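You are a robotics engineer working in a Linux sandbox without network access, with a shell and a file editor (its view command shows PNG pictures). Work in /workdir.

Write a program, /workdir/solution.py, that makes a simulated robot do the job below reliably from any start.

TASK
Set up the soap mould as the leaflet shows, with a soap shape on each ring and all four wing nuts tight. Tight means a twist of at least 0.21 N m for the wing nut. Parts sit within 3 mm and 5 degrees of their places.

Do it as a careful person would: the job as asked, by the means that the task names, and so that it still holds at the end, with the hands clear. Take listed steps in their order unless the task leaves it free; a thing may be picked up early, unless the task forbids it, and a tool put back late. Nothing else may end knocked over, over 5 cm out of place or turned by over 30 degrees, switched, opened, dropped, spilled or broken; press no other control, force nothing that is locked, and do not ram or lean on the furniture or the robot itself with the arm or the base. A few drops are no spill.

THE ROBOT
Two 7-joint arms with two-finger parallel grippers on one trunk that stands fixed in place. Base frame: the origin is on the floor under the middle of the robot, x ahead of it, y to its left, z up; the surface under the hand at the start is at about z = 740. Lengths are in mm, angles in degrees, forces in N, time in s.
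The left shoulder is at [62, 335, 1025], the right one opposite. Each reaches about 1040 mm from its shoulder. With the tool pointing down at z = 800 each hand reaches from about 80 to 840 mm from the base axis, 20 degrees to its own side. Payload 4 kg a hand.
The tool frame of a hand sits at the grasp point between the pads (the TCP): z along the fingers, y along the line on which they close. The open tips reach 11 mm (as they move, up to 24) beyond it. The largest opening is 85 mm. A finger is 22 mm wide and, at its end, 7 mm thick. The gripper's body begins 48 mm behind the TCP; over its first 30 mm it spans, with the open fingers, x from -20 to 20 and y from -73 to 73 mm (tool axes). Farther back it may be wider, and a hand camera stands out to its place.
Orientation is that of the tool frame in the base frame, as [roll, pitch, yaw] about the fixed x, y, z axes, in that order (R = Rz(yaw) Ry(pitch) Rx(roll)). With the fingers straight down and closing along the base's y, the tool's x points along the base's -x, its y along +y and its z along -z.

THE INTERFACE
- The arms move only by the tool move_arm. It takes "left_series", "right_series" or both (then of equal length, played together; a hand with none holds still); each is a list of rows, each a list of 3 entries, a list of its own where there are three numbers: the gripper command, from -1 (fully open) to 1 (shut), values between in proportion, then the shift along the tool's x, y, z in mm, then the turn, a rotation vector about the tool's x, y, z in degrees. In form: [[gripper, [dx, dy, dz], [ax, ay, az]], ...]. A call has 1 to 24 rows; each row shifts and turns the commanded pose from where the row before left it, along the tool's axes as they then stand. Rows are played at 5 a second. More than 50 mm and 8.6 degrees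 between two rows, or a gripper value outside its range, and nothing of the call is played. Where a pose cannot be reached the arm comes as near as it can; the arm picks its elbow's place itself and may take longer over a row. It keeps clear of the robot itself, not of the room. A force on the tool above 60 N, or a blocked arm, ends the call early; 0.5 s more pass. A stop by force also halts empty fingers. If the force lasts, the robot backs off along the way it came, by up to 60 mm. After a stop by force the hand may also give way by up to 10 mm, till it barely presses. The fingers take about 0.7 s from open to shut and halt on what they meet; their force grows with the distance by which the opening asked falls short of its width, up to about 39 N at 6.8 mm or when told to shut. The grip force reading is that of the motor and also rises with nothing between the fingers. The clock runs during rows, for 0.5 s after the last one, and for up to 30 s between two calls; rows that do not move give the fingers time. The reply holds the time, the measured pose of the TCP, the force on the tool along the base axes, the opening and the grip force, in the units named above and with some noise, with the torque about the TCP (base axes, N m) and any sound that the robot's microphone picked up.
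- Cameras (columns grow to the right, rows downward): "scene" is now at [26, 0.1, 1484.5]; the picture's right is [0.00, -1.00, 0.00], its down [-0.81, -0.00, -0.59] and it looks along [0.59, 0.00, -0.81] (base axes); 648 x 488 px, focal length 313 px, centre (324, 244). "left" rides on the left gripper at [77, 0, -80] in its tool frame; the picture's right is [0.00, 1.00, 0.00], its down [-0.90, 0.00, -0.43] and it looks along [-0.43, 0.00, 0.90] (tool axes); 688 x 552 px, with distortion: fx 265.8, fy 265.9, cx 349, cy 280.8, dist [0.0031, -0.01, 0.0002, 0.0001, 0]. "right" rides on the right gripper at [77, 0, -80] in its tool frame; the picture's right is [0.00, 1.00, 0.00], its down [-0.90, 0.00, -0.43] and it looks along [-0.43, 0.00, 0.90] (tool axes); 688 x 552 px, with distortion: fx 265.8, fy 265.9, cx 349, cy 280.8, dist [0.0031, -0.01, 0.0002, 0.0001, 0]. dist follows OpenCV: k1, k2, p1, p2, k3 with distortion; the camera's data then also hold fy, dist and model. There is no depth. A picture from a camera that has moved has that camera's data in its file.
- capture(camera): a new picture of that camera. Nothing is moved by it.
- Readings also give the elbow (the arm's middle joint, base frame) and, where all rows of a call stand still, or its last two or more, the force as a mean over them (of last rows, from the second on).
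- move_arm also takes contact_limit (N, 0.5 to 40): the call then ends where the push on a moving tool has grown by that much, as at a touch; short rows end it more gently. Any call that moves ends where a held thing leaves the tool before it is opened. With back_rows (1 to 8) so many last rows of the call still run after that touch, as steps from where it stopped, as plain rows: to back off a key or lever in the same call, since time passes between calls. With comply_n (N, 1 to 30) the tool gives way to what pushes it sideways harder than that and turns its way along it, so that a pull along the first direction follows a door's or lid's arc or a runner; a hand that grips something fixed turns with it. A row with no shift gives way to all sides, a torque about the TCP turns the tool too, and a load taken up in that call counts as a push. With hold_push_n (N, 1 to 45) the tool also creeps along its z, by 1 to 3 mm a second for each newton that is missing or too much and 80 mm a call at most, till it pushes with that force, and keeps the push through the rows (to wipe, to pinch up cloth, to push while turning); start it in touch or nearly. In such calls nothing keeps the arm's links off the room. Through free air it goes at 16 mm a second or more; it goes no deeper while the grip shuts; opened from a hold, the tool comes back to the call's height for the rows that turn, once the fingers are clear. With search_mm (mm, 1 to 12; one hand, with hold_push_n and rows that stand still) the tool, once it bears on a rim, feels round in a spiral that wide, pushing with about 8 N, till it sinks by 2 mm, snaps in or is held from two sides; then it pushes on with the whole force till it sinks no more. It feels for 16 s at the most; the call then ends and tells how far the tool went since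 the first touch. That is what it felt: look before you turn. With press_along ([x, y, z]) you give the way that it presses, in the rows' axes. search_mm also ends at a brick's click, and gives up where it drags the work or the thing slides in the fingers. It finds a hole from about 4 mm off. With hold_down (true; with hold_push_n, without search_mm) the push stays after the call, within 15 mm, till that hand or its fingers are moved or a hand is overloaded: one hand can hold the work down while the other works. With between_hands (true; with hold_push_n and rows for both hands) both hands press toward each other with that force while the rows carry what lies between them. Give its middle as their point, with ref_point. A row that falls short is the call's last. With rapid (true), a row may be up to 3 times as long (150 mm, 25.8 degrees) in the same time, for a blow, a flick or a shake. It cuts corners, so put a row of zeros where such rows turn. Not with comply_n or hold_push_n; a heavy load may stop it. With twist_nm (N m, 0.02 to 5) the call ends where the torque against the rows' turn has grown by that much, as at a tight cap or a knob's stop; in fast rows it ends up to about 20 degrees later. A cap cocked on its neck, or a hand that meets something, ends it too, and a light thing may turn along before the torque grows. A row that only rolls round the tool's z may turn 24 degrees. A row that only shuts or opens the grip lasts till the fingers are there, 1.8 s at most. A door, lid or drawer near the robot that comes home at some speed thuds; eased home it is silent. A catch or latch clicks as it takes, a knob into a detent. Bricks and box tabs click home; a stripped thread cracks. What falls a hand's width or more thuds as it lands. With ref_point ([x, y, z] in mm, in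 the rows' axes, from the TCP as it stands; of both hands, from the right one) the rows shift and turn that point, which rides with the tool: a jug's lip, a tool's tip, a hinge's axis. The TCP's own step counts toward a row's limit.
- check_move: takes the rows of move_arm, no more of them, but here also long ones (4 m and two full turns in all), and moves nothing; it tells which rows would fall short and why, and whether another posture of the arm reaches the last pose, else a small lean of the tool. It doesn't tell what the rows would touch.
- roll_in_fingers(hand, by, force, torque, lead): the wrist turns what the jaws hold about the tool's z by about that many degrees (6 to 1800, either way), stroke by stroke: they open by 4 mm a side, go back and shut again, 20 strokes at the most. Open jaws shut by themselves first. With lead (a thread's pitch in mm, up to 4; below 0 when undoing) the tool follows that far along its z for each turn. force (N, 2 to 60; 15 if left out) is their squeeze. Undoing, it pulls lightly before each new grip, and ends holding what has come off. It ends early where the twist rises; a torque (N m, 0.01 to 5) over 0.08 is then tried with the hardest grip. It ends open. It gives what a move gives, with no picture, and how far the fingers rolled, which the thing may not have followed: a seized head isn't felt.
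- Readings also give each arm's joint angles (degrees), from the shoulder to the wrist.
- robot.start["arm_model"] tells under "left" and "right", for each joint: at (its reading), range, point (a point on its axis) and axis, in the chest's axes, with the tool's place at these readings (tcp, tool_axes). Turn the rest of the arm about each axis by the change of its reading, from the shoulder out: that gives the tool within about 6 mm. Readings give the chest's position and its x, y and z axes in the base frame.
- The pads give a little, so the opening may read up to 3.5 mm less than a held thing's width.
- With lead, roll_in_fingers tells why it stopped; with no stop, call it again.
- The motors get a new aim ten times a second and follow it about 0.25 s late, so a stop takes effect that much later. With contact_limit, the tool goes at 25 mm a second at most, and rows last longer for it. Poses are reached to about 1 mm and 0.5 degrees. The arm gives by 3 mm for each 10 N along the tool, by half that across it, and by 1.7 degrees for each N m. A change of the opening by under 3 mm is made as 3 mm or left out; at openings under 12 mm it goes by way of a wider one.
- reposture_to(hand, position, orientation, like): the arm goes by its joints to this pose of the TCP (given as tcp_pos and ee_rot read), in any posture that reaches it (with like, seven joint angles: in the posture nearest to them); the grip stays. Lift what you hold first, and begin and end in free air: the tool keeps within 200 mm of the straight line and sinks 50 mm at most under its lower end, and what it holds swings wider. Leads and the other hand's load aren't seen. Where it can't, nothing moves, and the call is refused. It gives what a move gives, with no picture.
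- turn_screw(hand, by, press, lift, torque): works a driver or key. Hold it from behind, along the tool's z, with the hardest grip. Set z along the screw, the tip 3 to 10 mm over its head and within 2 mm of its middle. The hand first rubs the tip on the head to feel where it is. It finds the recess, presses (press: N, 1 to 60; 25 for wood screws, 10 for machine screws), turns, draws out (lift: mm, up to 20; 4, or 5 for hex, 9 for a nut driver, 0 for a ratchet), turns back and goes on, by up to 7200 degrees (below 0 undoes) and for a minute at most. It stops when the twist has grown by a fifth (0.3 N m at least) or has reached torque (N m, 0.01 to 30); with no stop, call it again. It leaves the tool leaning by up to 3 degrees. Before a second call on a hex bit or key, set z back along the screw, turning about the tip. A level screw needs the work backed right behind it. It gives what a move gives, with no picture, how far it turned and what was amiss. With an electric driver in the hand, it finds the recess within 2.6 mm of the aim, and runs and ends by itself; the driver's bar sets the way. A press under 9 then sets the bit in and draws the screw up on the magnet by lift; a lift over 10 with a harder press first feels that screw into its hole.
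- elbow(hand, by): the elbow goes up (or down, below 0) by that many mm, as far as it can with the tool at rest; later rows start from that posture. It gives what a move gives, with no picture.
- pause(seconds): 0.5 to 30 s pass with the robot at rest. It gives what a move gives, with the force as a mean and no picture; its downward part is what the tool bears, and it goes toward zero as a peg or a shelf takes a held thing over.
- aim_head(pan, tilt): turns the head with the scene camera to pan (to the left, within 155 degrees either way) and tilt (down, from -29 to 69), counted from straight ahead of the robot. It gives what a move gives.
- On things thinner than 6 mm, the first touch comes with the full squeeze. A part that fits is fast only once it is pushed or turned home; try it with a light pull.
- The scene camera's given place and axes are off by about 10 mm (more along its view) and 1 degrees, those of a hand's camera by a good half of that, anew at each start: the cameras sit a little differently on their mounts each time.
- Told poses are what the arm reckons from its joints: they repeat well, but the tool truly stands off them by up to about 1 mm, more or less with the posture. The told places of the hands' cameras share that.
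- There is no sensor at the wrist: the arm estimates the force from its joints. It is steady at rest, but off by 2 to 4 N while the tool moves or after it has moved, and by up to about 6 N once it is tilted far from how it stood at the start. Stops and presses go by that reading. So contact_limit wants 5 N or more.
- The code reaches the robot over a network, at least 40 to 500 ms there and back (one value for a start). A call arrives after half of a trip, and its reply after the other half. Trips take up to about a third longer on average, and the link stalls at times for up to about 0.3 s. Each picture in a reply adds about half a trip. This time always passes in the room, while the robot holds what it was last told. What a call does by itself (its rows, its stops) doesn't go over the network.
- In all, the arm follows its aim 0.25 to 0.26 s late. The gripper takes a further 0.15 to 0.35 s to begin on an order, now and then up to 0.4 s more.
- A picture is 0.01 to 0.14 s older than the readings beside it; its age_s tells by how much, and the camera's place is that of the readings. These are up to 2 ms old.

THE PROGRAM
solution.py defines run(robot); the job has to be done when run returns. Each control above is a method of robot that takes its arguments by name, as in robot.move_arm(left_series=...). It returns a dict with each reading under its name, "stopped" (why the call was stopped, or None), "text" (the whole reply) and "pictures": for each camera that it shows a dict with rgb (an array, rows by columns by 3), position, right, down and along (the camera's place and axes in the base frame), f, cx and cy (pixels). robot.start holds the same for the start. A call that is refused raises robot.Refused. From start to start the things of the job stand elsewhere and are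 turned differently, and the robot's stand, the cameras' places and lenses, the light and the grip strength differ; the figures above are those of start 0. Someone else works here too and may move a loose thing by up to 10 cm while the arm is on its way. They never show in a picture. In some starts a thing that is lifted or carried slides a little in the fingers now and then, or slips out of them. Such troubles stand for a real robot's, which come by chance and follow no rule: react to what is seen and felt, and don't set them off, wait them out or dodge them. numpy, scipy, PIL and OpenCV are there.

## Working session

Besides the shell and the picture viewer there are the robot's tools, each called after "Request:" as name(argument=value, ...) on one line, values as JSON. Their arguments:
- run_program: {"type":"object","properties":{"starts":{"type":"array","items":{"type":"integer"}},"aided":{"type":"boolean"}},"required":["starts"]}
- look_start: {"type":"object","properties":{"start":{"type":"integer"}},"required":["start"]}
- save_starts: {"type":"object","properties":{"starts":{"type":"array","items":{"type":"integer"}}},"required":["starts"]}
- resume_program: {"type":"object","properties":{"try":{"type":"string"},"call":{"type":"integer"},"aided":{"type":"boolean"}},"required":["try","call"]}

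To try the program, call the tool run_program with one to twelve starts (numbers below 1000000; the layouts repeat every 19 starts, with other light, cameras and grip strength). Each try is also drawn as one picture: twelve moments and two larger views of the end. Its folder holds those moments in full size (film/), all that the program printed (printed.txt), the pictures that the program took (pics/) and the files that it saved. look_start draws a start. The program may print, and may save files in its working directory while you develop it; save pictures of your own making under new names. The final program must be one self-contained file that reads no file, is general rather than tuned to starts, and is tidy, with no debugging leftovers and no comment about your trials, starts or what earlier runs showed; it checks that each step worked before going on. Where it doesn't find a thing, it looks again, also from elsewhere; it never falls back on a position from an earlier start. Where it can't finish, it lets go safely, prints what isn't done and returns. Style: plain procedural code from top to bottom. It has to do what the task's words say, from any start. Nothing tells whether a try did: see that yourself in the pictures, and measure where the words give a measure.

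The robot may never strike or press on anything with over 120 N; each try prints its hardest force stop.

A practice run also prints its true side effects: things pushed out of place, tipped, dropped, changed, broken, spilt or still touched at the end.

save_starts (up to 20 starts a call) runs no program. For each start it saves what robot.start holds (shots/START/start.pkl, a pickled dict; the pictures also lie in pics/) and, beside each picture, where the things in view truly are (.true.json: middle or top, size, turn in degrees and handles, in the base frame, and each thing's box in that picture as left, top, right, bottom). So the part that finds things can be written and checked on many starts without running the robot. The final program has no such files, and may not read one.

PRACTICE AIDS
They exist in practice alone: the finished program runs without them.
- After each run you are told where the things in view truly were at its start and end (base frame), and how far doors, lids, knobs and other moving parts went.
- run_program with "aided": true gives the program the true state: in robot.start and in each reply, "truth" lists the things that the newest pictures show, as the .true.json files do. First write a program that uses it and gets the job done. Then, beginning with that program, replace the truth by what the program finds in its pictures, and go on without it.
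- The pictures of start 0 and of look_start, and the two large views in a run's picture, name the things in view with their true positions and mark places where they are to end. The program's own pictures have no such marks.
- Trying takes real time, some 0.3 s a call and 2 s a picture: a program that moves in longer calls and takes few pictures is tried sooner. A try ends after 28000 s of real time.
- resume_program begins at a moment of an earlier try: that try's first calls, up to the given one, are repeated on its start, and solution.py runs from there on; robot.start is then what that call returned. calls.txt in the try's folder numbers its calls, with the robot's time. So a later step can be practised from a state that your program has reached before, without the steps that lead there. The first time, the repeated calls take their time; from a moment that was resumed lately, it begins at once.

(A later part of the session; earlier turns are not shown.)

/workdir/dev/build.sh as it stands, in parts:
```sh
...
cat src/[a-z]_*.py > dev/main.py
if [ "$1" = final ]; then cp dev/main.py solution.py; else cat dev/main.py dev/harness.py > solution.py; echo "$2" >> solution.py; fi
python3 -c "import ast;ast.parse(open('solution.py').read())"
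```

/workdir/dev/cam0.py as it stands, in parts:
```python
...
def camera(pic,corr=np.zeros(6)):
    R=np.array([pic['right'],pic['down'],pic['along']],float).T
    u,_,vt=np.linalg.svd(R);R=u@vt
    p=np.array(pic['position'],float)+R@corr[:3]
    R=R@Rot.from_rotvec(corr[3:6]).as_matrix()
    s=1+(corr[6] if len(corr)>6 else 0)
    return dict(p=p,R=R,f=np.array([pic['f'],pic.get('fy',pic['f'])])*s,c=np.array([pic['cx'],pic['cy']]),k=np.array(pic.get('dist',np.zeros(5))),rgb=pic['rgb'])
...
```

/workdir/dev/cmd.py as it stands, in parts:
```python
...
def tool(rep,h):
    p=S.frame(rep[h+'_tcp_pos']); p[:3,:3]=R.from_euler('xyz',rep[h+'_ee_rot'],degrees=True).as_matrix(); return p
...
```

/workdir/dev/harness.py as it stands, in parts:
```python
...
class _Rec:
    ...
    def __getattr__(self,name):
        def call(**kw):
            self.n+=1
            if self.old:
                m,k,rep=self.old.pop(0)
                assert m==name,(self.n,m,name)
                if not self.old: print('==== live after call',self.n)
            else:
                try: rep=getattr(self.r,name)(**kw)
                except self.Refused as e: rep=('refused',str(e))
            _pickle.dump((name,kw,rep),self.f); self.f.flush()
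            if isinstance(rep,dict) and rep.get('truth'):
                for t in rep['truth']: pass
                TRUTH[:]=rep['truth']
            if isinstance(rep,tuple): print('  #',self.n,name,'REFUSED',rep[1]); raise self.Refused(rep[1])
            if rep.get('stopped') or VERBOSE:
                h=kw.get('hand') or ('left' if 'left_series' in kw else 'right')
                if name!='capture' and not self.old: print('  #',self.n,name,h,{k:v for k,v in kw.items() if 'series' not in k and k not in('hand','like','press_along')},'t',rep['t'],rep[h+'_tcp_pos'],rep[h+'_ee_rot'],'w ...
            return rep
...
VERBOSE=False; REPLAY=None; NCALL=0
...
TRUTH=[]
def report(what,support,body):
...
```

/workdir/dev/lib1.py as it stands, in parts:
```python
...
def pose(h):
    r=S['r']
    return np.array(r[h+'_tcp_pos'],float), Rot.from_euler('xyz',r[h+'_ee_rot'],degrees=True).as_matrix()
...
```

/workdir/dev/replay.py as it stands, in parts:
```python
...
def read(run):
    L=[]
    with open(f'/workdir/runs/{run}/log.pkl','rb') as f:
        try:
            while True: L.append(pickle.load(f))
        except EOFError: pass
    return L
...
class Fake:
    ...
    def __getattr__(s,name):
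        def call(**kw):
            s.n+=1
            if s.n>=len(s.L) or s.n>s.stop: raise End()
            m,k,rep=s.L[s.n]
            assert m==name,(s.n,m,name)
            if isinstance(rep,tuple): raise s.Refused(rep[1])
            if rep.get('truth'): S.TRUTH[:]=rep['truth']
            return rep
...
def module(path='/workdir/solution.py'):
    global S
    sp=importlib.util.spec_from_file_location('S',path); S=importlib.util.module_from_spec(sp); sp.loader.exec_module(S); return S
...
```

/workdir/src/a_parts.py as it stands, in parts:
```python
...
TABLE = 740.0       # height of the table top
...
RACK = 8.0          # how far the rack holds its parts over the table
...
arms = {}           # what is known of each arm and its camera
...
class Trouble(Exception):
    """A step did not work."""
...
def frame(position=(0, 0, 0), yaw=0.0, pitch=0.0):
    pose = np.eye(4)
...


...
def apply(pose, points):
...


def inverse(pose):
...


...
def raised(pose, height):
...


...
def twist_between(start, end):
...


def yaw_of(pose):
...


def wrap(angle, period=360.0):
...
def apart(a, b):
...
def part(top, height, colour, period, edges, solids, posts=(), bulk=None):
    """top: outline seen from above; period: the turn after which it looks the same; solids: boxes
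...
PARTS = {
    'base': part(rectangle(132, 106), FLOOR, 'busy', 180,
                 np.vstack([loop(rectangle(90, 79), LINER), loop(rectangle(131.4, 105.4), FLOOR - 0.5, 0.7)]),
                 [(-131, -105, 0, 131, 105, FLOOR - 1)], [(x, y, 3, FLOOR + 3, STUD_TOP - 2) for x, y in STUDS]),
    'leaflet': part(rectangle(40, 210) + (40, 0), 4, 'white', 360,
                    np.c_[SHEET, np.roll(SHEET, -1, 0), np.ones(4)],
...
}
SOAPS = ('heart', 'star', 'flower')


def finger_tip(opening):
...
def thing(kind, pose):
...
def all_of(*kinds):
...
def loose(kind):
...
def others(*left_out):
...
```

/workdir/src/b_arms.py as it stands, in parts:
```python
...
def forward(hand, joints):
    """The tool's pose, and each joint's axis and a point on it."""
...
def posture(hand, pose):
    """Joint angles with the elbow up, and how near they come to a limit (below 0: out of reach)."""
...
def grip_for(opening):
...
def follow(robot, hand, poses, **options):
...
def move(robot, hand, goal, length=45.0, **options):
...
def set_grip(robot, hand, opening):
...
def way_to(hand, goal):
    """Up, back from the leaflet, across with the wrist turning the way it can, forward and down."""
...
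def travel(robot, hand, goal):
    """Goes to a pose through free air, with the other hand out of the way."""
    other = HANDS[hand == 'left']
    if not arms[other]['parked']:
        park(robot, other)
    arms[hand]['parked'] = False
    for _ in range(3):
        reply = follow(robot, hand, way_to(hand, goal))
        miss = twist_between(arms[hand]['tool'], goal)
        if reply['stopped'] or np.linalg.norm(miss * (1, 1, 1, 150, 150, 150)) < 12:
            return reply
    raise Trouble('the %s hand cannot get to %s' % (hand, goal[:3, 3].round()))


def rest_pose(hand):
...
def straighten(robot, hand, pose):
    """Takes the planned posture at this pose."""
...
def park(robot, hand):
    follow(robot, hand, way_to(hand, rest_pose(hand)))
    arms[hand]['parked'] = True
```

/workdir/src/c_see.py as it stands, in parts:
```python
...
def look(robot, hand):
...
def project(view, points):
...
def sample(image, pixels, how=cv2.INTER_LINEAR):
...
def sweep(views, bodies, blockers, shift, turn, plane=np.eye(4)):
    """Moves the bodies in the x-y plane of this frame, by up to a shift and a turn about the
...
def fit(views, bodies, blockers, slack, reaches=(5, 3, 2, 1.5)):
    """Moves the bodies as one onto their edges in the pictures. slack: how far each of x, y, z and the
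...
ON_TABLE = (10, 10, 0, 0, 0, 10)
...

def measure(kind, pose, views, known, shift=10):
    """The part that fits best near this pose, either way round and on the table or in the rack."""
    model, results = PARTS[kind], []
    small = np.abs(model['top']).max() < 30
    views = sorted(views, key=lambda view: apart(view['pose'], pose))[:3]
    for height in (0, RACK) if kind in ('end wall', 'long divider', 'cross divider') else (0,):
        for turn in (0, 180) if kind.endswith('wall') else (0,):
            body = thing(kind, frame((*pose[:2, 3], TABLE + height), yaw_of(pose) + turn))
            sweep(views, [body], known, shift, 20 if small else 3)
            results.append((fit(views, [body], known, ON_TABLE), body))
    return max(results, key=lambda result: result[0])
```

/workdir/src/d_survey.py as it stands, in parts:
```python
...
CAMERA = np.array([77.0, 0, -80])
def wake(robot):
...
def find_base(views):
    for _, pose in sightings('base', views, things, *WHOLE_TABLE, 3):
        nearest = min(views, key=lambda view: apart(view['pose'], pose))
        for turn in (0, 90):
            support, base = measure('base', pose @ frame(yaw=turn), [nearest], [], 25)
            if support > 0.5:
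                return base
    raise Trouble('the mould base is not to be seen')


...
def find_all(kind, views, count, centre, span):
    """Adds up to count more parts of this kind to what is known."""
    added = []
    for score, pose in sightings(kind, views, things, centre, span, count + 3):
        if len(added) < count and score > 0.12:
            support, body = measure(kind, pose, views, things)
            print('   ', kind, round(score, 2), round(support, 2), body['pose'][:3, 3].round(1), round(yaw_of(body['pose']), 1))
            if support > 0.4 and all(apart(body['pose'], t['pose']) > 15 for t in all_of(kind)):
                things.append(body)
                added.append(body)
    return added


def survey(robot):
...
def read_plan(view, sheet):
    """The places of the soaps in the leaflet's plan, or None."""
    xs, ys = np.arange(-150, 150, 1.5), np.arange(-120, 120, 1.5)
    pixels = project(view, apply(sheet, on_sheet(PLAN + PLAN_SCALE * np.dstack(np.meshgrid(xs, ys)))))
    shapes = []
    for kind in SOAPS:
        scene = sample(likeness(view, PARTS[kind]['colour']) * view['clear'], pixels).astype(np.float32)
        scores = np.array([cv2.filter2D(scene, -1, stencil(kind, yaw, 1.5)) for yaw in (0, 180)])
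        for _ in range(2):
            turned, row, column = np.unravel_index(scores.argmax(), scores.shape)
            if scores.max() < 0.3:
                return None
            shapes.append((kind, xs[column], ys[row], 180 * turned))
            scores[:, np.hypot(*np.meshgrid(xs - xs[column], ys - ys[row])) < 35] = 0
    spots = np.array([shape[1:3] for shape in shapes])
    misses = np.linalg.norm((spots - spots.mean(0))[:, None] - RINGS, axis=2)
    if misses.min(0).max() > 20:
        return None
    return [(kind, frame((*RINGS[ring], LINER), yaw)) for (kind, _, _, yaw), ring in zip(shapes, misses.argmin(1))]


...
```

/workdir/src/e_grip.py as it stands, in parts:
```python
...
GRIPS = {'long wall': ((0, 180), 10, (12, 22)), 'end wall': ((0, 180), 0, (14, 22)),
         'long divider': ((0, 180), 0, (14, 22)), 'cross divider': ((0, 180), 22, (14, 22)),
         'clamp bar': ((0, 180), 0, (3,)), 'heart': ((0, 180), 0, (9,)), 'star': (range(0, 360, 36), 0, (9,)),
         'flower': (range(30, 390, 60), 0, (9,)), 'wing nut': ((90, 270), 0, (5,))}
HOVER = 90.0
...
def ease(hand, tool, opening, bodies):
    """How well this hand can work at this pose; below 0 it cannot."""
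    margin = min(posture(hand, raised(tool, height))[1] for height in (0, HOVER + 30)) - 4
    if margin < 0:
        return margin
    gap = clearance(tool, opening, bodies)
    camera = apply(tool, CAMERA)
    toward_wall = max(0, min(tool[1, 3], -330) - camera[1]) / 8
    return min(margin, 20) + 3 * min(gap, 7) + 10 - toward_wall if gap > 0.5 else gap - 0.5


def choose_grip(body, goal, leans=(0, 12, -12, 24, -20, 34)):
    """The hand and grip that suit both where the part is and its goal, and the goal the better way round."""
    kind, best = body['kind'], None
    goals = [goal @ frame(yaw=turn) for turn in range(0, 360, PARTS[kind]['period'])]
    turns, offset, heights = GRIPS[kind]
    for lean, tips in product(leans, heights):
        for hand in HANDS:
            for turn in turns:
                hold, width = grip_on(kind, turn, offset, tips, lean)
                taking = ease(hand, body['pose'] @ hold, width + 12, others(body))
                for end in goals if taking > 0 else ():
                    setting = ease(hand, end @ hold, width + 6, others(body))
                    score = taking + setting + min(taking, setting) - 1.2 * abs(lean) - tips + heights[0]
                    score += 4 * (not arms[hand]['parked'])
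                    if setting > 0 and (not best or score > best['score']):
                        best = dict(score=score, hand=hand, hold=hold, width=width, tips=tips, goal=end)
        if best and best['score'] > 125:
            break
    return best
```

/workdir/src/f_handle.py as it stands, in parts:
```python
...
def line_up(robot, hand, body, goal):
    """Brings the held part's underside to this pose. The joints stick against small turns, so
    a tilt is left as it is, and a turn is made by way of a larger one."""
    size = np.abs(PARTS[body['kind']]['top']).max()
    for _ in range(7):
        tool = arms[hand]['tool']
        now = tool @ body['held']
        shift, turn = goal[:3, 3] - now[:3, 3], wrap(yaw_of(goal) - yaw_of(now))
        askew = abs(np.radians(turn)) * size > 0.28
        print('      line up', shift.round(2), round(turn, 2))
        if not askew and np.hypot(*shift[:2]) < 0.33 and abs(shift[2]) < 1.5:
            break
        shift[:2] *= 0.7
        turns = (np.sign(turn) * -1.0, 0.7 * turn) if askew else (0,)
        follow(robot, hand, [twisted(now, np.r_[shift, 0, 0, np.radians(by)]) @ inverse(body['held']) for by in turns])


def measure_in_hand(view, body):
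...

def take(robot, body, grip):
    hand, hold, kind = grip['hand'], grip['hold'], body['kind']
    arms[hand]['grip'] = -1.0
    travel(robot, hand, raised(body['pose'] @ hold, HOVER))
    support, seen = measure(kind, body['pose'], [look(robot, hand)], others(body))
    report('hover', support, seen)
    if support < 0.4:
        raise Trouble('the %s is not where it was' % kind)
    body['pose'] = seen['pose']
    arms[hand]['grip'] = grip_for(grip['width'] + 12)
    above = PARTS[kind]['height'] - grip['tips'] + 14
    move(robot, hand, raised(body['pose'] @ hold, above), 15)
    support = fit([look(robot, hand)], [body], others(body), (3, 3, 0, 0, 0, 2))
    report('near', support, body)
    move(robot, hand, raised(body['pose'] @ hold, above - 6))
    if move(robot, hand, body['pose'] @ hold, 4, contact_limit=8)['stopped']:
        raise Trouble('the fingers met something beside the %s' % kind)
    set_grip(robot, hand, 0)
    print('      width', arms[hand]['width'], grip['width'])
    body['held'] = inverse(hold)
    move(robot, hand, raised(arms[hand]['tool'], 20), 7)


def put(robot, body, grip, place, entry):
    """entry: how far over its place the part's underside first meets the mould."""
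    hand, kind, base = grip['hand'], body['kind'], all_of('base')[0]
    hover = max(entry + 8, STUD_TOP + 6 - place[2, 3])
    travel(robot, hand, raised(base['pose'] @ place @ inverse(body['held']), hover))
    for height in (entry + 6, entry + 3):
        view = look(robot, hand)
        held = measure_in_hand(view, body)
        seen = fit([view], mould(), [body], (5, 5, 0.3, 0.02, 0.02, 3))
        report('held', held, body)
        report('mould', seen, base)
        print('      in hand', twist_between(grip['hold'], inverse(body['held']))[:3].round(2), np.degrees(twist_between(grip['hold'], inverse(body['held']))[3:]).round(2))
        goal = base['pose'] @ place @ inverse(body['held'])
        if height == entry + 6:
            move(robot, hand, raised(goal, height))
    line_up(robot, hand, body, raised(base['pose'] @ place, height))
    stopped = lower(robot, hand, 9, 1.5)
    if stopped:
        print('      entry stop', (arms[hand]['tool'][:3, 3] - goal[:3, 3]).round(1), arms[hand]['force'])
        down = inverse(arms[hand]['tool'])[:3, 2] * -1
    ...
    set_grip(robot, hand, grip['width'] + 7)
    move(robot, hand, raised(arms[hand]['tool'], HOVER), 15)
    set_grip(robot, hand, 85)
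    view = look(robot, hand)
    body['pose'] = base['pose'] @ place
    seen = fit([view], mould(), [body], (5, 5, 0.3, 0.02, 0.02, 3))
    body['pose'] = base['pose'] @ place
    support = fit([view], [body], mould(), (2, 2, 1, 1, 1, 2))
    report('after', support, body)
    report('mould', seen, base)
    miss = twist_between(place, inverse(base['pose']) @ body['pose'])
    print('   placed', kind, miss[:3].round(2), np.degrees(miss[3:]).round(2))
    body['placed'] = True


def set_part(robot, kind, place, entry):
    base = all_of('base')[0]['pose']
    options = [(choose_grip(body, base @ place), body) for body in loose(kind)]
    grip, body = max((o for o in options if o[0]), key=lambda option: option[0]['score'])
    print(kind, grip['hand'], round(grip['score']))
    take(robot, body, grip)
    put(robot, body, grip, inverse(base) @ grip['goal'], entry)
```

```bash
cd /workdir; sed -n 1,200p runs/010_start13/printed.txt | cut -c1-330 | sed -n '1,2p;24,200p' | grep -v "Traceback\|File \|~~~" | head -90; sed -n 1,34p runs/010_start10/printed.txt | cut -c1-200
```

```text
left camera calibrated to 0.20 mm
right camera calibrated to 0.25 mm
      hover long wall 0.99 [451.77 289.04 760.  ] 88.61 err [-0.2  0.  -0. ] -0.4
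      near long wall 0.98 [451.97 289.23 760.  ] 88.65 err [-0.   0.2  0. ] -0.3
      width 20.0 20.0
      held long wall 0.96 [ 509.15 -163.51  852.04] 9.95 err [-0.9 -0.5  0. ] -0.0
      mould base 0.92 [493.35 -75.42 781.08] 10.16 err [-0.7  0.6  0.1] 0.2
      in hand [0.84 0.21 0.22] [-0.37  0.22  0.15]
      held long wall 0.96 [ 509.31 -163.93  848.56] 9.96 err [-0.7  0.1  0.6] -0.0
      mould base 0.93 [493.33 -75.7  781.26] 10.15 err [-0.7  0.3  0.3] 0.1
      in hand [0.81 0.2  0.2 ] [-0.3   0.17  0.14]
      line up [-0.04 -0.42 -2.81] 0.19
      line up [ 0.21  0.44 -0.11] -0.22
      line up [0.02 0.28 0.09] 0.08
      end [ 0.1 -0.9  0.1] [1.  1.4 4.4]
      after long wall 0.87 [ 509.64 -164.88  778.  ] 10.08 err [-0.4  0.1 -0. ] 0.1
      mould base 0.96 [493.52 -75.42 781.26] 10.12 err [-0.5  0.6  0.3] 0.1
   placed long wall [ 0.14 -0.86  0.25] [ 0.1   0.02 -0.04]
long wall left 134
      hover long wall 0.98 [361.5  364.81 760.  ] 85.48 err [-0.5 -0.2  0. ] 0.5
      near long wall 0.98 [361.46 364.93 760.  ] 85.47 err [-0.5 -0.1  0. ] 0.5
      width 20.0 20.000000000000032
      held long wall 0.81 [476.13  13.13 853.32] -170.04 err [-0.9  0.1  0.3] -0.0
      mould base 0.89 [493.61 -75.82 781.19] 10.17 err [-0.4  0.2  0.2] 0.2
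      in hand [-0.12 -0.01 -1.97] [-0.01 -0.09  0.04]
      held long wall 0.81 [477.34  13.12 849.47] -170.06 err [-0.7  0.1  0.5] -0.1
      mould base 0.88 [493.62 -75.8  781.43] 10.19 err [-0.4  0.2  0.4] 0.2
      in hand [-0.13  0.04 -2.21] [0.16 0.08 0.06]
      line up [ 0.46 -0.38 -3.55] 0.25
      line up [-0.05  0.57  0.65] -0.05
      line up [ 0.11 -0.32 -0.17] -0.05
      line up [-0.05 -0.23 -0.25] -0.05
  # 100 move_arm left {'contact_limit': 6} t 169.8 [488.1, 14.6, 792.7] [-180.0, 0.1, 10.3] w 20.0 F [-0.4, 1.0, 4.7] M [-0.01, 0.47, -0.04] stopped in row 7 (left hand): the force on the tool changed by as much as was asked; the commanded pose now li []
      end [0.4 0.1 0.9] [-0.4  1.   4.7]
      after long wall 0.95 [478.42  12.83 778.09] -169.73 err [-0.6 -0.2  0.1] 0.3
      mould base 0.87 [493.55 -75.69 781.35] 10.13 err [-0.5  0.3  0.3] 0.1
   placed long wall [ 0.68 -0.2   0.26] [-0.02  0.01  0.13]
end wall right 153
      hover end wall 0.64 [ 652.08 -321.33  760.  ] 88.33 err [ 1.1  0.7 -0. ] -0.7
      near end wall 0.65 [ 651.12 -320.42  760.  ] 88.55 err [ 0.1  1.6 -0. ] -0.5
      width 0.0 12.000000000000021
  # 118 move_arm right {} t 198.9 [628.6, -417.3, 846.1] [-179.1, -0.5, 92.2] w 0.0 F [-0.2, -0.4, -0.3] M [0.22, 0.09, 0.08] stopped in row 18 (right hand): the arm was blocked (upper arm on something outside); the commanded pose is no ['the right upper arm leant on something, up to 71 N', 'hardest press of base, trunk or arm s
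      held end wall 0.16 [ 626.61 -405.04  827.67] -88.91 err [-24.4 -83.   67.7] -177.9
      mould base 0.00 [493.55 -75.69 781.35] 10.13 err [-0.5  0.3  0.3] 0.1
      in hand [13.99  2.2  -0.44] [-1.03  5.04  1.24]
      held end wall 0.52 [590.29 -64.12 813.89] 99.89 err [-60.7 257.9  53.9] 10.9
      mould base 0.94 [493.86 -74.7  781.17] 10.06 err [-0.1  1.3  0.2] 0.1
      in hand [22.39  3.48  8.2 ] [-1.72 13.17  1.76]
      line up [-0.21  3.62  6.55] 0.17
      line up [-0.01  1.32  0.05] 0.17
      line up [-0.31  0.62  0.35] 0.17
      line up [ 0.09 -0.58 -0.65] 0.17
      line up [-0.19  0.61  0.15] 0.15
      line up [-0.11 -0.48  0.45] 0.17
      line up [-0.11 -0.18 -0.35] 0.17
      end [ 1.9 -6.9 -3.4] [-0.4  0.8  0. ]
      after end wall 0.55 [589.35 -59.27 779.77] 99.98 err [-61.6 262.7  19.8] 11.0
      mould base 0.95 [494.28 -74.52 781.18] 10.04 err [0.3 1.5 0.2] 0.0
   placed end wall [-0.84 -1.01  2.09] [ 1.51  0.35 -0.06]
end wall right 152
  # 138 move_arm right {} t 228.8 [484.0, -292.4, 893.9] [179.5, -0.8, 71.3] w 85.1 F [0.4, 0.4, -0.1] M [-0.04, 0.26, -0.03] stopped in row 22 (right hand): the arm was blocked (upper arm on something outside); the commanded pose is no ['the right upper arm leant on something, up to 63 N', 'hardest press of base, trunk or arm s
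      hover end wall 0.92 [ 471.74 -354.84  760.  ] 85.21 err [-0.3 -1.8 -8. ] -179.8
  # 141 move_arm right {} t 233.7 [477.7, -311.1, 857.1] [-179.9, -0.3, -3.7] w 24.4 F [0.1, 0.0, 0.5] M [0.06, 0.34, 0.04] stopped in row 12 (right hand): the arm was blocked (upper arm on something outside); the commanded pose is no ['the right upper arm leant on something, up to 51 N', 'hardest press of base, trunk or arm so 
      near end wall 0.82 [ 469.2 -354.5  760. ] 85.23 err [-2.8 -1.5 -8. ] -179.8
  # 145 move_arm right {'contact_limit': 8} t 240.6 [470.2, -354.1, 782.3] [179.9, 0.0, -94.5] w 24.0 F [-0.2, -0.7, 0.4] M [0.18, 0.19, 0.07] stopped in row 9 (right hand): the force on the tool changed by as much as was asked; the commanded pose now l ['hardest press of base, trunk or arm so far: 69 N', 'stops so far: 3']
    _run(_Rec(robot,REPLAY,NCALL))
    set_part(robot, 'end wall', frame((x, 0, FLOOR), yaw), 40)
    take(robot, body, grip)
    raise Trouble('the fingers met something beside the %s' % kind)
<run_path>.Trouble: the fingers met something beside the end wall
left camera calibrated to 0.14 mm
right camera calibrated to 0.14 mm
    long wall 0.84 0.92 [333.2 303.7 740. ] -90.8
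    long wall 0.79 0.97 [389.1 275.8 740. ] 88.3
    clamp bar 0.87 0.93 [523.  254.4 740. ] 94.0
    clamp bar 0.85 0.79 [454.  293.8 740. ] 97.3
    end wall 0.42 0.82 [ 468.3 -280.6  748. ] -85.6
    end wall 0.39 0.87 [ 430.5 -283.6  748. ] 94.4
    long divider 0.57 0.83 [ 396.6 -286.2  748. ] 94.2
    cross divider 0.31 0.73 [ 333.8 -303.5  748. ] 94.4
    cross divider 0.29 0.86 [ 364.7 -288.6  748. ] 94.3
    heart 0.72 0.48 [ 546.7 -364.   740. ] 142.6
    heart 0.71 0.6 [ 607.5 -423.8  740. ] -109.5
    flower 0.84 0.85 [ 531.  -260.9  740. ] 26.3
    flower 0.69 0.75 [ 738.3 -409.4  740. ] 36.4
    star 0.72 0.9 [ 357.4 -460.9  740. ] 18.5
    star 0.56 0.9 [ 462.1 -419.6  740. ] 50.4
    wing nut 0.78 0.6 [609.3 263.9 740. ] 13.4
    wing nut 0.73 0.72 [329.7  56.7 740. ] 49.8
    wing nut 0.71 0.58 [765.6 170.6 740. ] 45.2
    wing nut 0.66 0.44 [802.7 365.8 740. ] 64.2
[('heart', array([62., 41.]), np.float64(180.0)), ('heart', array([-62., -41.]), np.float64(0.0)), ('star', array([ 0., 41.]), np.float64(180.0)), ('star', array([  0., -41.]), np.float64(0.0)), ('flo
long wall right 157
      hover long wall 0.98 [390.21 275.34 760.  ] 88.13 err [ 0.2 -0.7 -0. ] 0.1
      near long wall 0.98 [390.23 275.33 760.  ] 88.15 err [ 0.2 -0.7  0. ] 0.1
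      width 20.0 20.000000000000032
      held long wall 0.98 [614.39 -35.69 851.01] 88.24 err [ 0.4 -0.7  0. ] 0.2
      mould base 0.98 [525.51 -34.64 781.21] 88.52 err [ 0.5 -0.6  0.2] -0.5
      in hand [-1.08 -0.09 -0.2 ] [0.01 0.49 0.16]
      held long wall 0.96 [615.52 -36.84 849.08] 88.36 err [-0.5  0.2  0.1] 0.4
      mould base 0.98 [525.22 -34.53 781.41] 88.61 err [ 0.2 -0.5  0.4] -0.4
      in hand [-1.08 -0.11 -0.07] [0.   0.43 0.14]
      line up [-0.23  0.15 -3.18] 0.25
      line up [-0.51  0.25  0.32] 0.15
```

View /workdir/runs/010_start13/film.png

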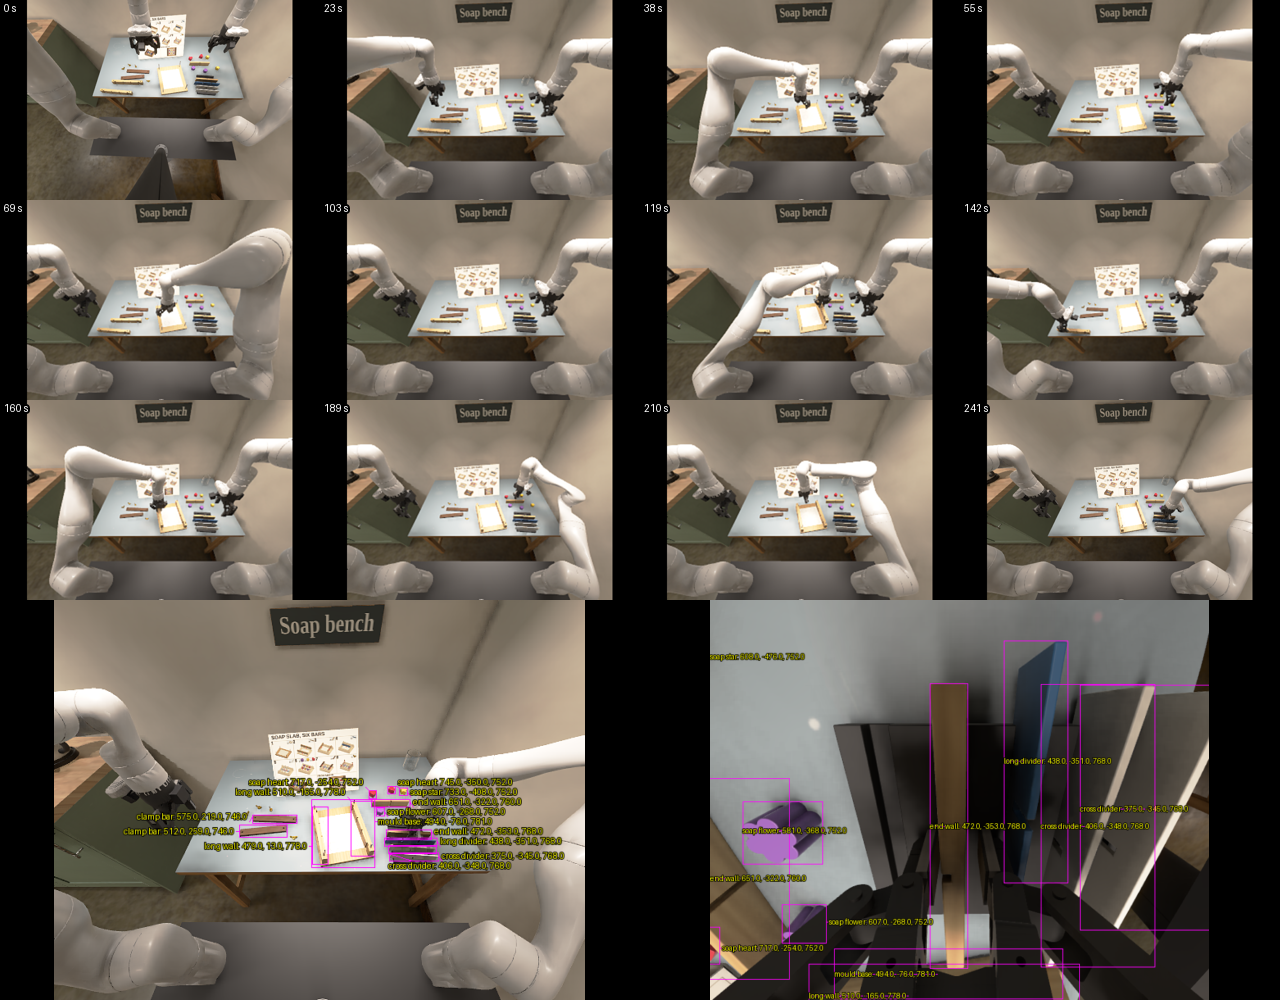

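```bash
cd /workdir; cat > dev/joints.py <<'E'
import sys; sys.path.insert(0,'/workdir/dev')
from replay import *
L=read(sys.argv[1]); h=sys.argv[2]; a,b=int(sys.argv[3]),int(sys.argv[4]); last=None
for i,(n,k,r) in enumerate(L[1:],1):
    if isinstance(r,tuple) or n=='capture' or not a<=i<=b: continue
    j=np.array(r[h+'_joint angles'])
    if last is None or np.abs(j-last).max()>3 or r['stopped']:
        print(i,n[:4],len(k.get(h+'_series',[])),r['t'],np.round(r[h+'_tcp_pos']),np.round(r[h+'_ee_rot']),'J',j.round(),'E',np.round(r[h+'_elbow']),(r['stopped'] or '')[30:70],[l[:110] for l in r['text'].split('\n') if not l.startswith(('t:','left_','right_','chest','head','stopped','left joints','right joints','hardest','stops'))])
        last=j
E
python3 dev/joints.py 010_start13 right 1 145
```

```text
1 repo 0 3.8 [ 370. -336. 1030.] [180.  -0.  90.] J [ -7.   2.  -6. 108.   0.  70.  91.] E [  73. -337. 1445.]  []
28 move 2 52.5 [ 381. -325. 1053.] [-180.   15.   90.] J [  3.   5. -12. 102.  16.  78.  70.] E [  94. -334. 1444.]  []
31 move 3 55.0 [ 450. -270. 1023.] [180.  -5.  90.] J [-1. 13. -7. 96. -3. 70. 85.] E [ 156. -337. 1435.]  []
34 move 6 58.7 [ 449.  -51. 1025.] [-180.   -5.   90.] J [ 23.  23. -14.  82.   1.  72.  54.] E [ 214. -270. 1412.]  []
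37 move 4 62.1 [ 443. -127.  891.] [180.  -5. 121.] J [ 10.  29. -20. 102.   6.  51.  89.] E [ 260. -300. 1394.]  []
40 move 4 64.6 [564. -57. 912.] [-180.   -5.  121.] J [ 17.  44. -17.  68.   7.  69.  89.] E [ 339. -250. 1329.]  []
43 move 14 69.2 [446. -33. 882.] [-180.   -5.   31.] J [42. 31.  7. 98. -4. 46. -3.] E [ 223. -189. 1386.]  []
46 move 14 73.7 [441. -84. 901.] [-180.   -5.  -59.] J [ 59.  31.  35.  99. -15.  56. -79.] E [ 178. -144. 1384.]  []
49 move 24 97.7 [ 682. -135.  873.] [180.   0.  95.] J [15. 56. -8. 48.  7. 76. 75.] E [ 399. -247. 1260.]  []
52 move 14 103.3 [ 371. -336. 1030.] [-180.   -0.   90.] J [ -7.   2.  -5. 108.  -0.  70.  92.] E [  75. -337. 1445.]  []
100 move 0 169.8 [ 371. -336. 1030.] [-180.   -0.   90.] J [ -7.   2.  -5. 107.  -0.  70.  92.] E [  76. -337. 1445.] the force on the tool changed by as much []
107 move 12 182.9 [ 650. -322.  868.] [-180.    0.   89.] J [-2. 47. -4. 69.  4. 64. 86.] E [ 367. -343. 1312.]  []
110 move 23 188.8 [ 651. -323.  832.] [ 180.    0. -142.] J [ -26.   88. -108.   69.   95.  107.  175.] E [ 432. -526. 1042.]  ['right hand out of reach, approached as far as the arm can: row 17 (row 17: joint 7 at its end (1 is at the sho']
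116 move 3 194.1 [ 651. -324.  852.] [ 180.    0. -142.] J [ -27.   84. -104.   68.   89.  104.  175.] E [ 427. -530. 1075.]  []
118 move 20 198.9 [ 629. -417.  846.] [-179.   -0.   92.] J [-38.  77. -90.  71.  77.  95.  59.] E [ 373. -593. 1125.] : the arm was blocked (upper arm on some ['the right upper arm leant on something, up to 71 N']
121 move 22 205.2 [584. -47. 843.] [-179.   -5.  -79.] J [   6.   66.  -65.   67.   61.   83. -143.] E [ 440. -300. 1204.]  ['the right upper arm leant on something, up to 7 N']
131 move 9 215.3 [583. -43. 809.] [-179.   -5.  -78.] J [   6.   68.  -64.   68.   63.   80. -144.] E [ 447. -297. 1187.]  []
134 move 6 220.4 [584. -43. 891.] [-179.   -5.  -78.] J [   6.   63.  -68.   63.   60.   88. -141.] E [ 429. -298. 1224.]  []
138 move 24 228.8 [ 484. -292.  894.] [180.  -1.  71.] J [ -38.   71. -100.  103.   69.   94.    4.] E [ 362. -585. 1169.] : the arm was blocked (upper arm on some ['the right upper arm leant on something, up to 63 N']
141 move 21 233.7 [ 478. -311.  857.] [-180.   -0.   -4.] J [-41.  60. -83. 106.  63.  76. -64.] E [ 325. -578. 1237.] : the arm was blocked (upper arm on some ['the right upper arm leant on something, up to 51 N']
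144 move 12 237.9 [ 468. -355.  813.] [-180.   -0.  -95.] J [ -42.   52.  -63.  111.   57.   57. -144.] E [ 295. -556. 1291.]  []
145 move 9 240.6 [ 470. -354.  782.] [180.   0. -94.] J [ -40.   54.  -60.  111.   61.   54. -146.] E [ 313. -556. 1273.]  the force on the tool changed by as muc []
```

```bash
cd /workdir; python3 - <<'E'
s=open('src/c_see.py').read()
a=s.index('def measure(kind')
s=s[:a]+'''def groove_contrast(views, body):
    """How much more a wall's top is broken on its grooved side than on the other."""
    half_width = PARTS[body['kind']]['top'][:, 1].max()
    middles = (0,) if body['kind'] == 'end wall' else (-97, -31, 31, 97)
    total = 0.0
    for view, middle in product(views, middles):
        strips = np.dstack([*np.meshgrid(middle + np.arange(-16.0, 17), np.array([1, -1]) * (half_width - 2.5)),
                            np.full((2, 33), 40)])
        pixels = project(view, apply(body['pose'], strips))
        if sample(view['clear'], pixels, cv2.INTER_NEAREST).all():
            colours = np.log(sample(view['rgb'], pixels) + 6)
            plain = np.linspace(colours[:, :5].mean(1), colours[:, -5:].mean(1), 33, axis=1)
            breaks = cv2.blur(np.linalg.norm(colours - plain, axis=2), (3, 1))[:, 10:-10].max(1)
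            total += (breaks[0] - breaks[1]) * np.linalg.norm(pixels[0, 0] - pixels[0, -1]) / 33
    return total


def measure(kind, pose, views, known, heights=None, shift=10):
    """The part that fits best near this pose, whichever way round, and how well it fits."""
    model, results = PARTS[kind], []
    small = np.abs(model['top']).max() < 30
    views = sorted(views, key=lambda view: apart(view['pose'], pose))[:3]
    for height in heights or [pose[2, 3]]:
        for turn in range(0, model['period'], 36) if small else (0,):
            body = thing(kind, frame((*pose[:2, 3], height), yaw_of(pose) + turn))
            sweep(views, [body], known, shift, 20 if small else 3)
            if kind.endswith('wall'):
                fit(views, [body], known, ON_TABLE)
                if groove_contrast(views, body) < 0:
                    body['pose'] = body['pose'] @ frame(yaw=180)
                sweep(views, [body], known, 6, 0.5)
            results.append((fit(views, [body], known, ON_TABLE), body))
    support, body = max(results, key=lambda result: result[0])
    turn = wrap(yaw_of(body['pose']) - yaw_of(pose), model['period'])
    body['pose'] = frame(body['pose'][:3, 3], yaw_of(pose) + turn)
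    return support, body
'''
open('src/c_see.py','w').write(s)

s=open('src/d_survey.py').read()
s=s.replace("[nearest], [], 25)","[nearest], [], shift=25)")
s=s.replace("            support, body = measure(kind, pose, views, things)\n","            support, body = measure(kind, pose, views, things, (TABLE, TABLE + RACK) if kind in RACKED else None)\n")
s=s.replace("            print('   ', kind, round(score, 2), round(support, 2), body['pose'][:3, 3].round(1), round(yaw_of(body['pose']), 1))\n","            report('found %.2f' % score, support, body)\n")
open('src/d_survey.py','w').write(s)
s=open('src/a_parts.py').read()
s=s.replace("SOAPS = ('heart', 'star', 'flower')\n","SOAPS = ('heart', 'star', 'flower')\nRACKED = ('end wall', 'long divider', 'cross divider')\n")
open('src/a_parts.py','w').write(s)

s=open('src/b_arms.py').read()
s=s.replace('''    for _ in range(3):
        reply = follow(robot, hand, way_to(hand, goal))
        miss = twist_between(arms[hand]['tool'], goal)
        if reply['stopped'] or np.linalg.norm(miss * (1, 1, 1, 150, 150, 150)) < 12:
            return reply
''','''    for _ in range(2):
        stopped = follow(robot, hand, way_to(hand, goal))['stopped']
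        if stopped:
            raise Trouble('the %s hand was %s' % (hand, stopped))
        if np.linalg.norm(twist_between(arms[hand]['tool'], goal) * (1, 1, 1, 150, 150, 150)) < 8:
            return
''')
s=s.replace('''    arms[hand]['parked'] = True
''','''    if abs(arms[hand]['joints'][2] - posture(hand, rest_pose(hand))[0][2]) > 18:
        straighten(robot, hand, rest_pose(hand))
    arms[hand]['parked'] = True
''')
open('src/b_arms.py','w').write(s)

s=open('src/e_grip.py').read()
s=s.replace('''    margin = min(posture(hand, raised(tool, height))[1] for height in (0, HOVER + 30)) - 4
''','''    joints, margin = posture(hand, tool)
    margin = min(margin, posture(hand, raised(tool, HOVER + 30))[1]) - 4
''').replace('''    camera = apply(tool, CAMERA)
    toward_wall = max(0, min(tool[1, 3], -330) - camera[1]) / 8
    return min(margin, 20) + 3 * min(gap, 7) + 10 - toward_wall if gap > 0.5 else gap - 0.5
''','''    if gap < 0.5:
        return gap - 0.5
    outermost = np.array([apply(tool, CAMERA)[1], apply(tool, (0, 0, -310))[1], forward(hand, joints)[2][3][1]])
    toward_wall = np.maximum(0, min(tool[1, 3], -335) - outermost) @ (0.15, 0.15, 0.4)
    return max(1, min(margin, 20) + 3 * min(gap, 7) + 10 - toward_wall)
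''').replace('''    turns, offset, heights = GRIPS[kind]
''','''    turns, offset, heights = GRIPS[kind]
    if kind in RACKED and body['pose'][2, 3] < TABLE + RACK / 2:
        heights = heights[1:]
''')
open('src/e_grip.py','w').write(s)

s=open('src/f_handle.py').read()
a=s.index('def take('); b=s.index('def put(')
s=s[:a]+'''def take(robot, body, grip):
    """Grips and lifts the part. False if it is found to lie otherwise than the grip was chosen for."""
    hand, hold, kind = grip['hand'], grip['hold'], body['kind']
    arms[hand]['grip'] = -1.0
    travel(robot, hand, raised(body['pose'] @ hold, HOVER))
    support, seen = measure(kind, body['pose'], [look(robot, hand)], others(body))
    report('hover', support, seen)
    if support < 0.45:
        raise Trouble('the %s is not where it was' % kind)
    change = twist_between(body['pose'], seen['pose'])
    body['pose'] = seen['pose']
    if np.linalg.norm(change * (1, 1, 1, 60, 60, 60)) > 8:
        return False
    arms[hand]['grip'] = grip_for(grip['width'] + 12)
    above = PARTS[kind]['height'] - grip['tips'] + 14
    move(robot, hand, raised(body['pose'] @ hold, above), 15)
    support = fit([look(robot, hand)], [body], others(body), (1, 1, 0, 0, 0, 1))
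    report('near', support, body)
    if support < 0.4:
        raise Trouble('the %s is not where it was' % kind)
    move(robot, hand, raised(body['pose'] @ hold, above - 6))
    if move(robot, hand, body['pose'] @ hold, 4, contact_limit=8)['stopped']:
        raise Trouble('the fingers met something beside the %s' % kind)
    set_grip(robot, hand, 0)
    print('      width', arms[hand]['width'], round(grip['width'], 1))
    if abs(arms[hand]['width'] - grip['width']) > 3.5:
        raise Trouble('the %s is not in the fingers' % kind)
    body['held'] = inverse(hold)
    if move(robot, hand, raised(arms[hand]['tool'], 20), 7)['stopped']:
        raise Trouble('the %s does not come up' % kind)
    return True


'''+s[b:]
a=s.index('def set_part(')
s=s[:a]+'''def set_part(robot, kind, place, entry):
    for _ in range(4):
        base = all_of('base')[0]['pose']
        options = [(choose_grip(body, base @ place), body) for body in loose(kind)]
        grip, body = max((o for o in options if o[0]), key=lambda option: option[0]['score'])
        print(kind, grip['hand'], round(grip['score']))
        if take(robot, body, grip):
            return put(robot, body, grip, inverse(base) @ grip['goal'], entry)
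    raise Trouble('no')
'''
s=s.replace("    for _ in range(7):\n        tool = arms","    for count in range(6):\n        tool = arms").replace("        print('      line up', shift.round(2), round(turn, 2))\n","").replace("for by in turns])\n","for by in turns])\n    print('      line up', count, shift.round(2), round(turn, 2))\n").replace("np.hypot(*shift[:2]) < 0.33","np.hypot(*shift[:2]) < 0.4")
s=s.replace("""        report('held', held, body)
        report('mould', seen, base)
        print('      in hand', ""","""        print('      held %.2f mould %.2f in hand' % (held, seen), """).replace("    report('after', support, body)\n    report('mould', seen, base)\n","").replace("print('   placed', kind,","print('   placed %.2f mould %.2f' % (support, seen), kind,")
open('src/f_handle.py','w').write(s)
s=open('dev/harness.py').read()
s=s.replace("if rep.get('stopped') or VERBOSE:","if (rep.get('stopped') and kw.get('contact_limit')!=6) or VERBOSE:").replace("TRUTH[:]=rep['truth']","TRUTH[:]=list(rep['truth'])+[t for t in TRUTH if not any(t['name']==u['name'] and np.linalg.norm(np.subtract(t['centre'],u['centre']))<15 for u in rep['truth'])]")
open('dev/harness.py','w').write(s)
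s=open('dev/replay.py').read()
s=s.replace("S.TRUTH[:]=rep['truth']","S.TRUTH[:]=list(rep['truth'])+[t for t in S.TRUTH if not any(t['name']==u['name'] and np.linalg.norm(np.subtract(t['centre'],u['centre']))<15 for u in rep['truth'])]")
open('dev/replay.py','w').write(s)
E
dev/build.sh dev ""; cat > /tmp/x.py <<'E'
import sys,time; sys.path.insert(0,'/workdir/dev')
from replay import *
S=module()
r=Fake(sys.argv[1]); t=time.time(); S.wake(r); S.survey(r); print(time.time()-t)
E
python3 /tmp/x.py 010_start13 > /tmp/a.txt & python3 /tmp/x.py 010_start10; wait; cat /tmp/a.txt
```

```text
left camera calibrated to 0.14 mm
left camera calibrated to 0.20 mmTraceback (most recent call last):
  File "/tmp/x.py", line 4, in <module>
    r=Fake(sys.argv[1]); t=time.time(); S.wake(r); S.survey(r); print(time.time()-t)
                                                   ~~~~~~~~^^^
  File "/workdir/solution.py", line 847, in survey
    views['right'] = look_over_table(robot, 'right')
                     ~~~~~~~~~~~~~~~^^^^^^^^^^^^^^^^
  File "/workdir/solution.py", line 754, in look_over_table
    travel(robot, hand, with_camera_at((x, y, TABLE + 370), azimuth, lean))
    ~~~~~~^^^^^^^^^^^^^^^^^^^^^^^^^^^^^^^^^^^^^^^^^^^^^^^^^^^^^^^^^^^^^^^^^
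  File "/workdir/solution.py", line 378, in travel
    park(robot, other)
    ~~~~^^^^^^^^^^^^^^
  File "/workdir/solution.py", line 403, in park
    straighten(robot, hand, rest_pose(hand))
    ~~~~~~~~~~^^^^^^^^^^^^^^^^^^^^^^^^^^^^^^
  File "/workdir/solution.py", line 396, in straighten
    note(robot.reposture_to(hand=hand, position=pose[:3, 3].tolist(), orientation=angles.tolist(),
         ~~~~~~~~~~~~~~~~~~^^^^^^^^^^^^^^^^^^^^^^^^^^^^^^^^^^^^^^^^^^^^^^^^^^^^^^^^^^^^^^^^^^^^^^^
                            like=posture(hand, pose)[0].tolist()))
                            ^^^^^^^^^^^^^^^^^^^^^^^^^^^^^^^^^^^^^
  File "/workdir/dev/replay.py", line 20, in call
    assert m==name,(s.n,m,name)
           ^^^^^^^
AssertionError: (28, 'move_arm', 'reposture_to')
Traceback (most recent call last):
  File "/tmp/x.py", line 4, in <module>
    r=Fake(sys.argv[1]); t=time.time(); S.wake(r); S.survey(r); print(time.time()-t)
                                                   ~~~~~~~~^^^
  File "/workdir/solution.py", line 847, in survey
    views['right'] = look_over_table(robot, 'right')
                     ~~~~~~~~~~~~~~~^^^^^^^^^^^^^^^^
  File "/workdir/solution.py", line 754, in look_over_table
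    travel(robot, hand, with_camera_at((x, y, TABLE + 370), azimuth, lean))
    ~~~~~~^^^^^^^^^^^^^^^^^^^^^^^^^^^^^^^^^^^^^^^^^^^^^^^^^^^^^^^^^^^^^^^^^
  File "/workdir/solution.py", line 378, in travel
    park(robot, other)
    ~~~~^^^^^^^^^^^^^^
  File "/workdir/solution.py", line 403, in park
    straighten(robot, hand, rest_pose(hand))
    ~~~~~~~~~~^^^^^^^^^^^^^^^^^^^^^^^^^^^^^^
  File "/workdir/solution.py", line 396, in straighten
    note(robot.reposture_to(hand=hand, position=pose[:3, 3].tolist(), orientation=angles.tolist(),
         ~~~~~~~~~~~~~~~~~~^^^^^^^^^^^^^^^^^^^^^^^^^^^^^^^^^^^^^^^^^^^^^^^^^^^^^^^^^^^^^^^^^^^^^^^
  File "/workdir/dev/replay.py", line 20, in call
    assert m==name,(s.n,m,name)
           ^^^^^^^
AssertionError: (28, 'move_arm', 'reposture_to')
```

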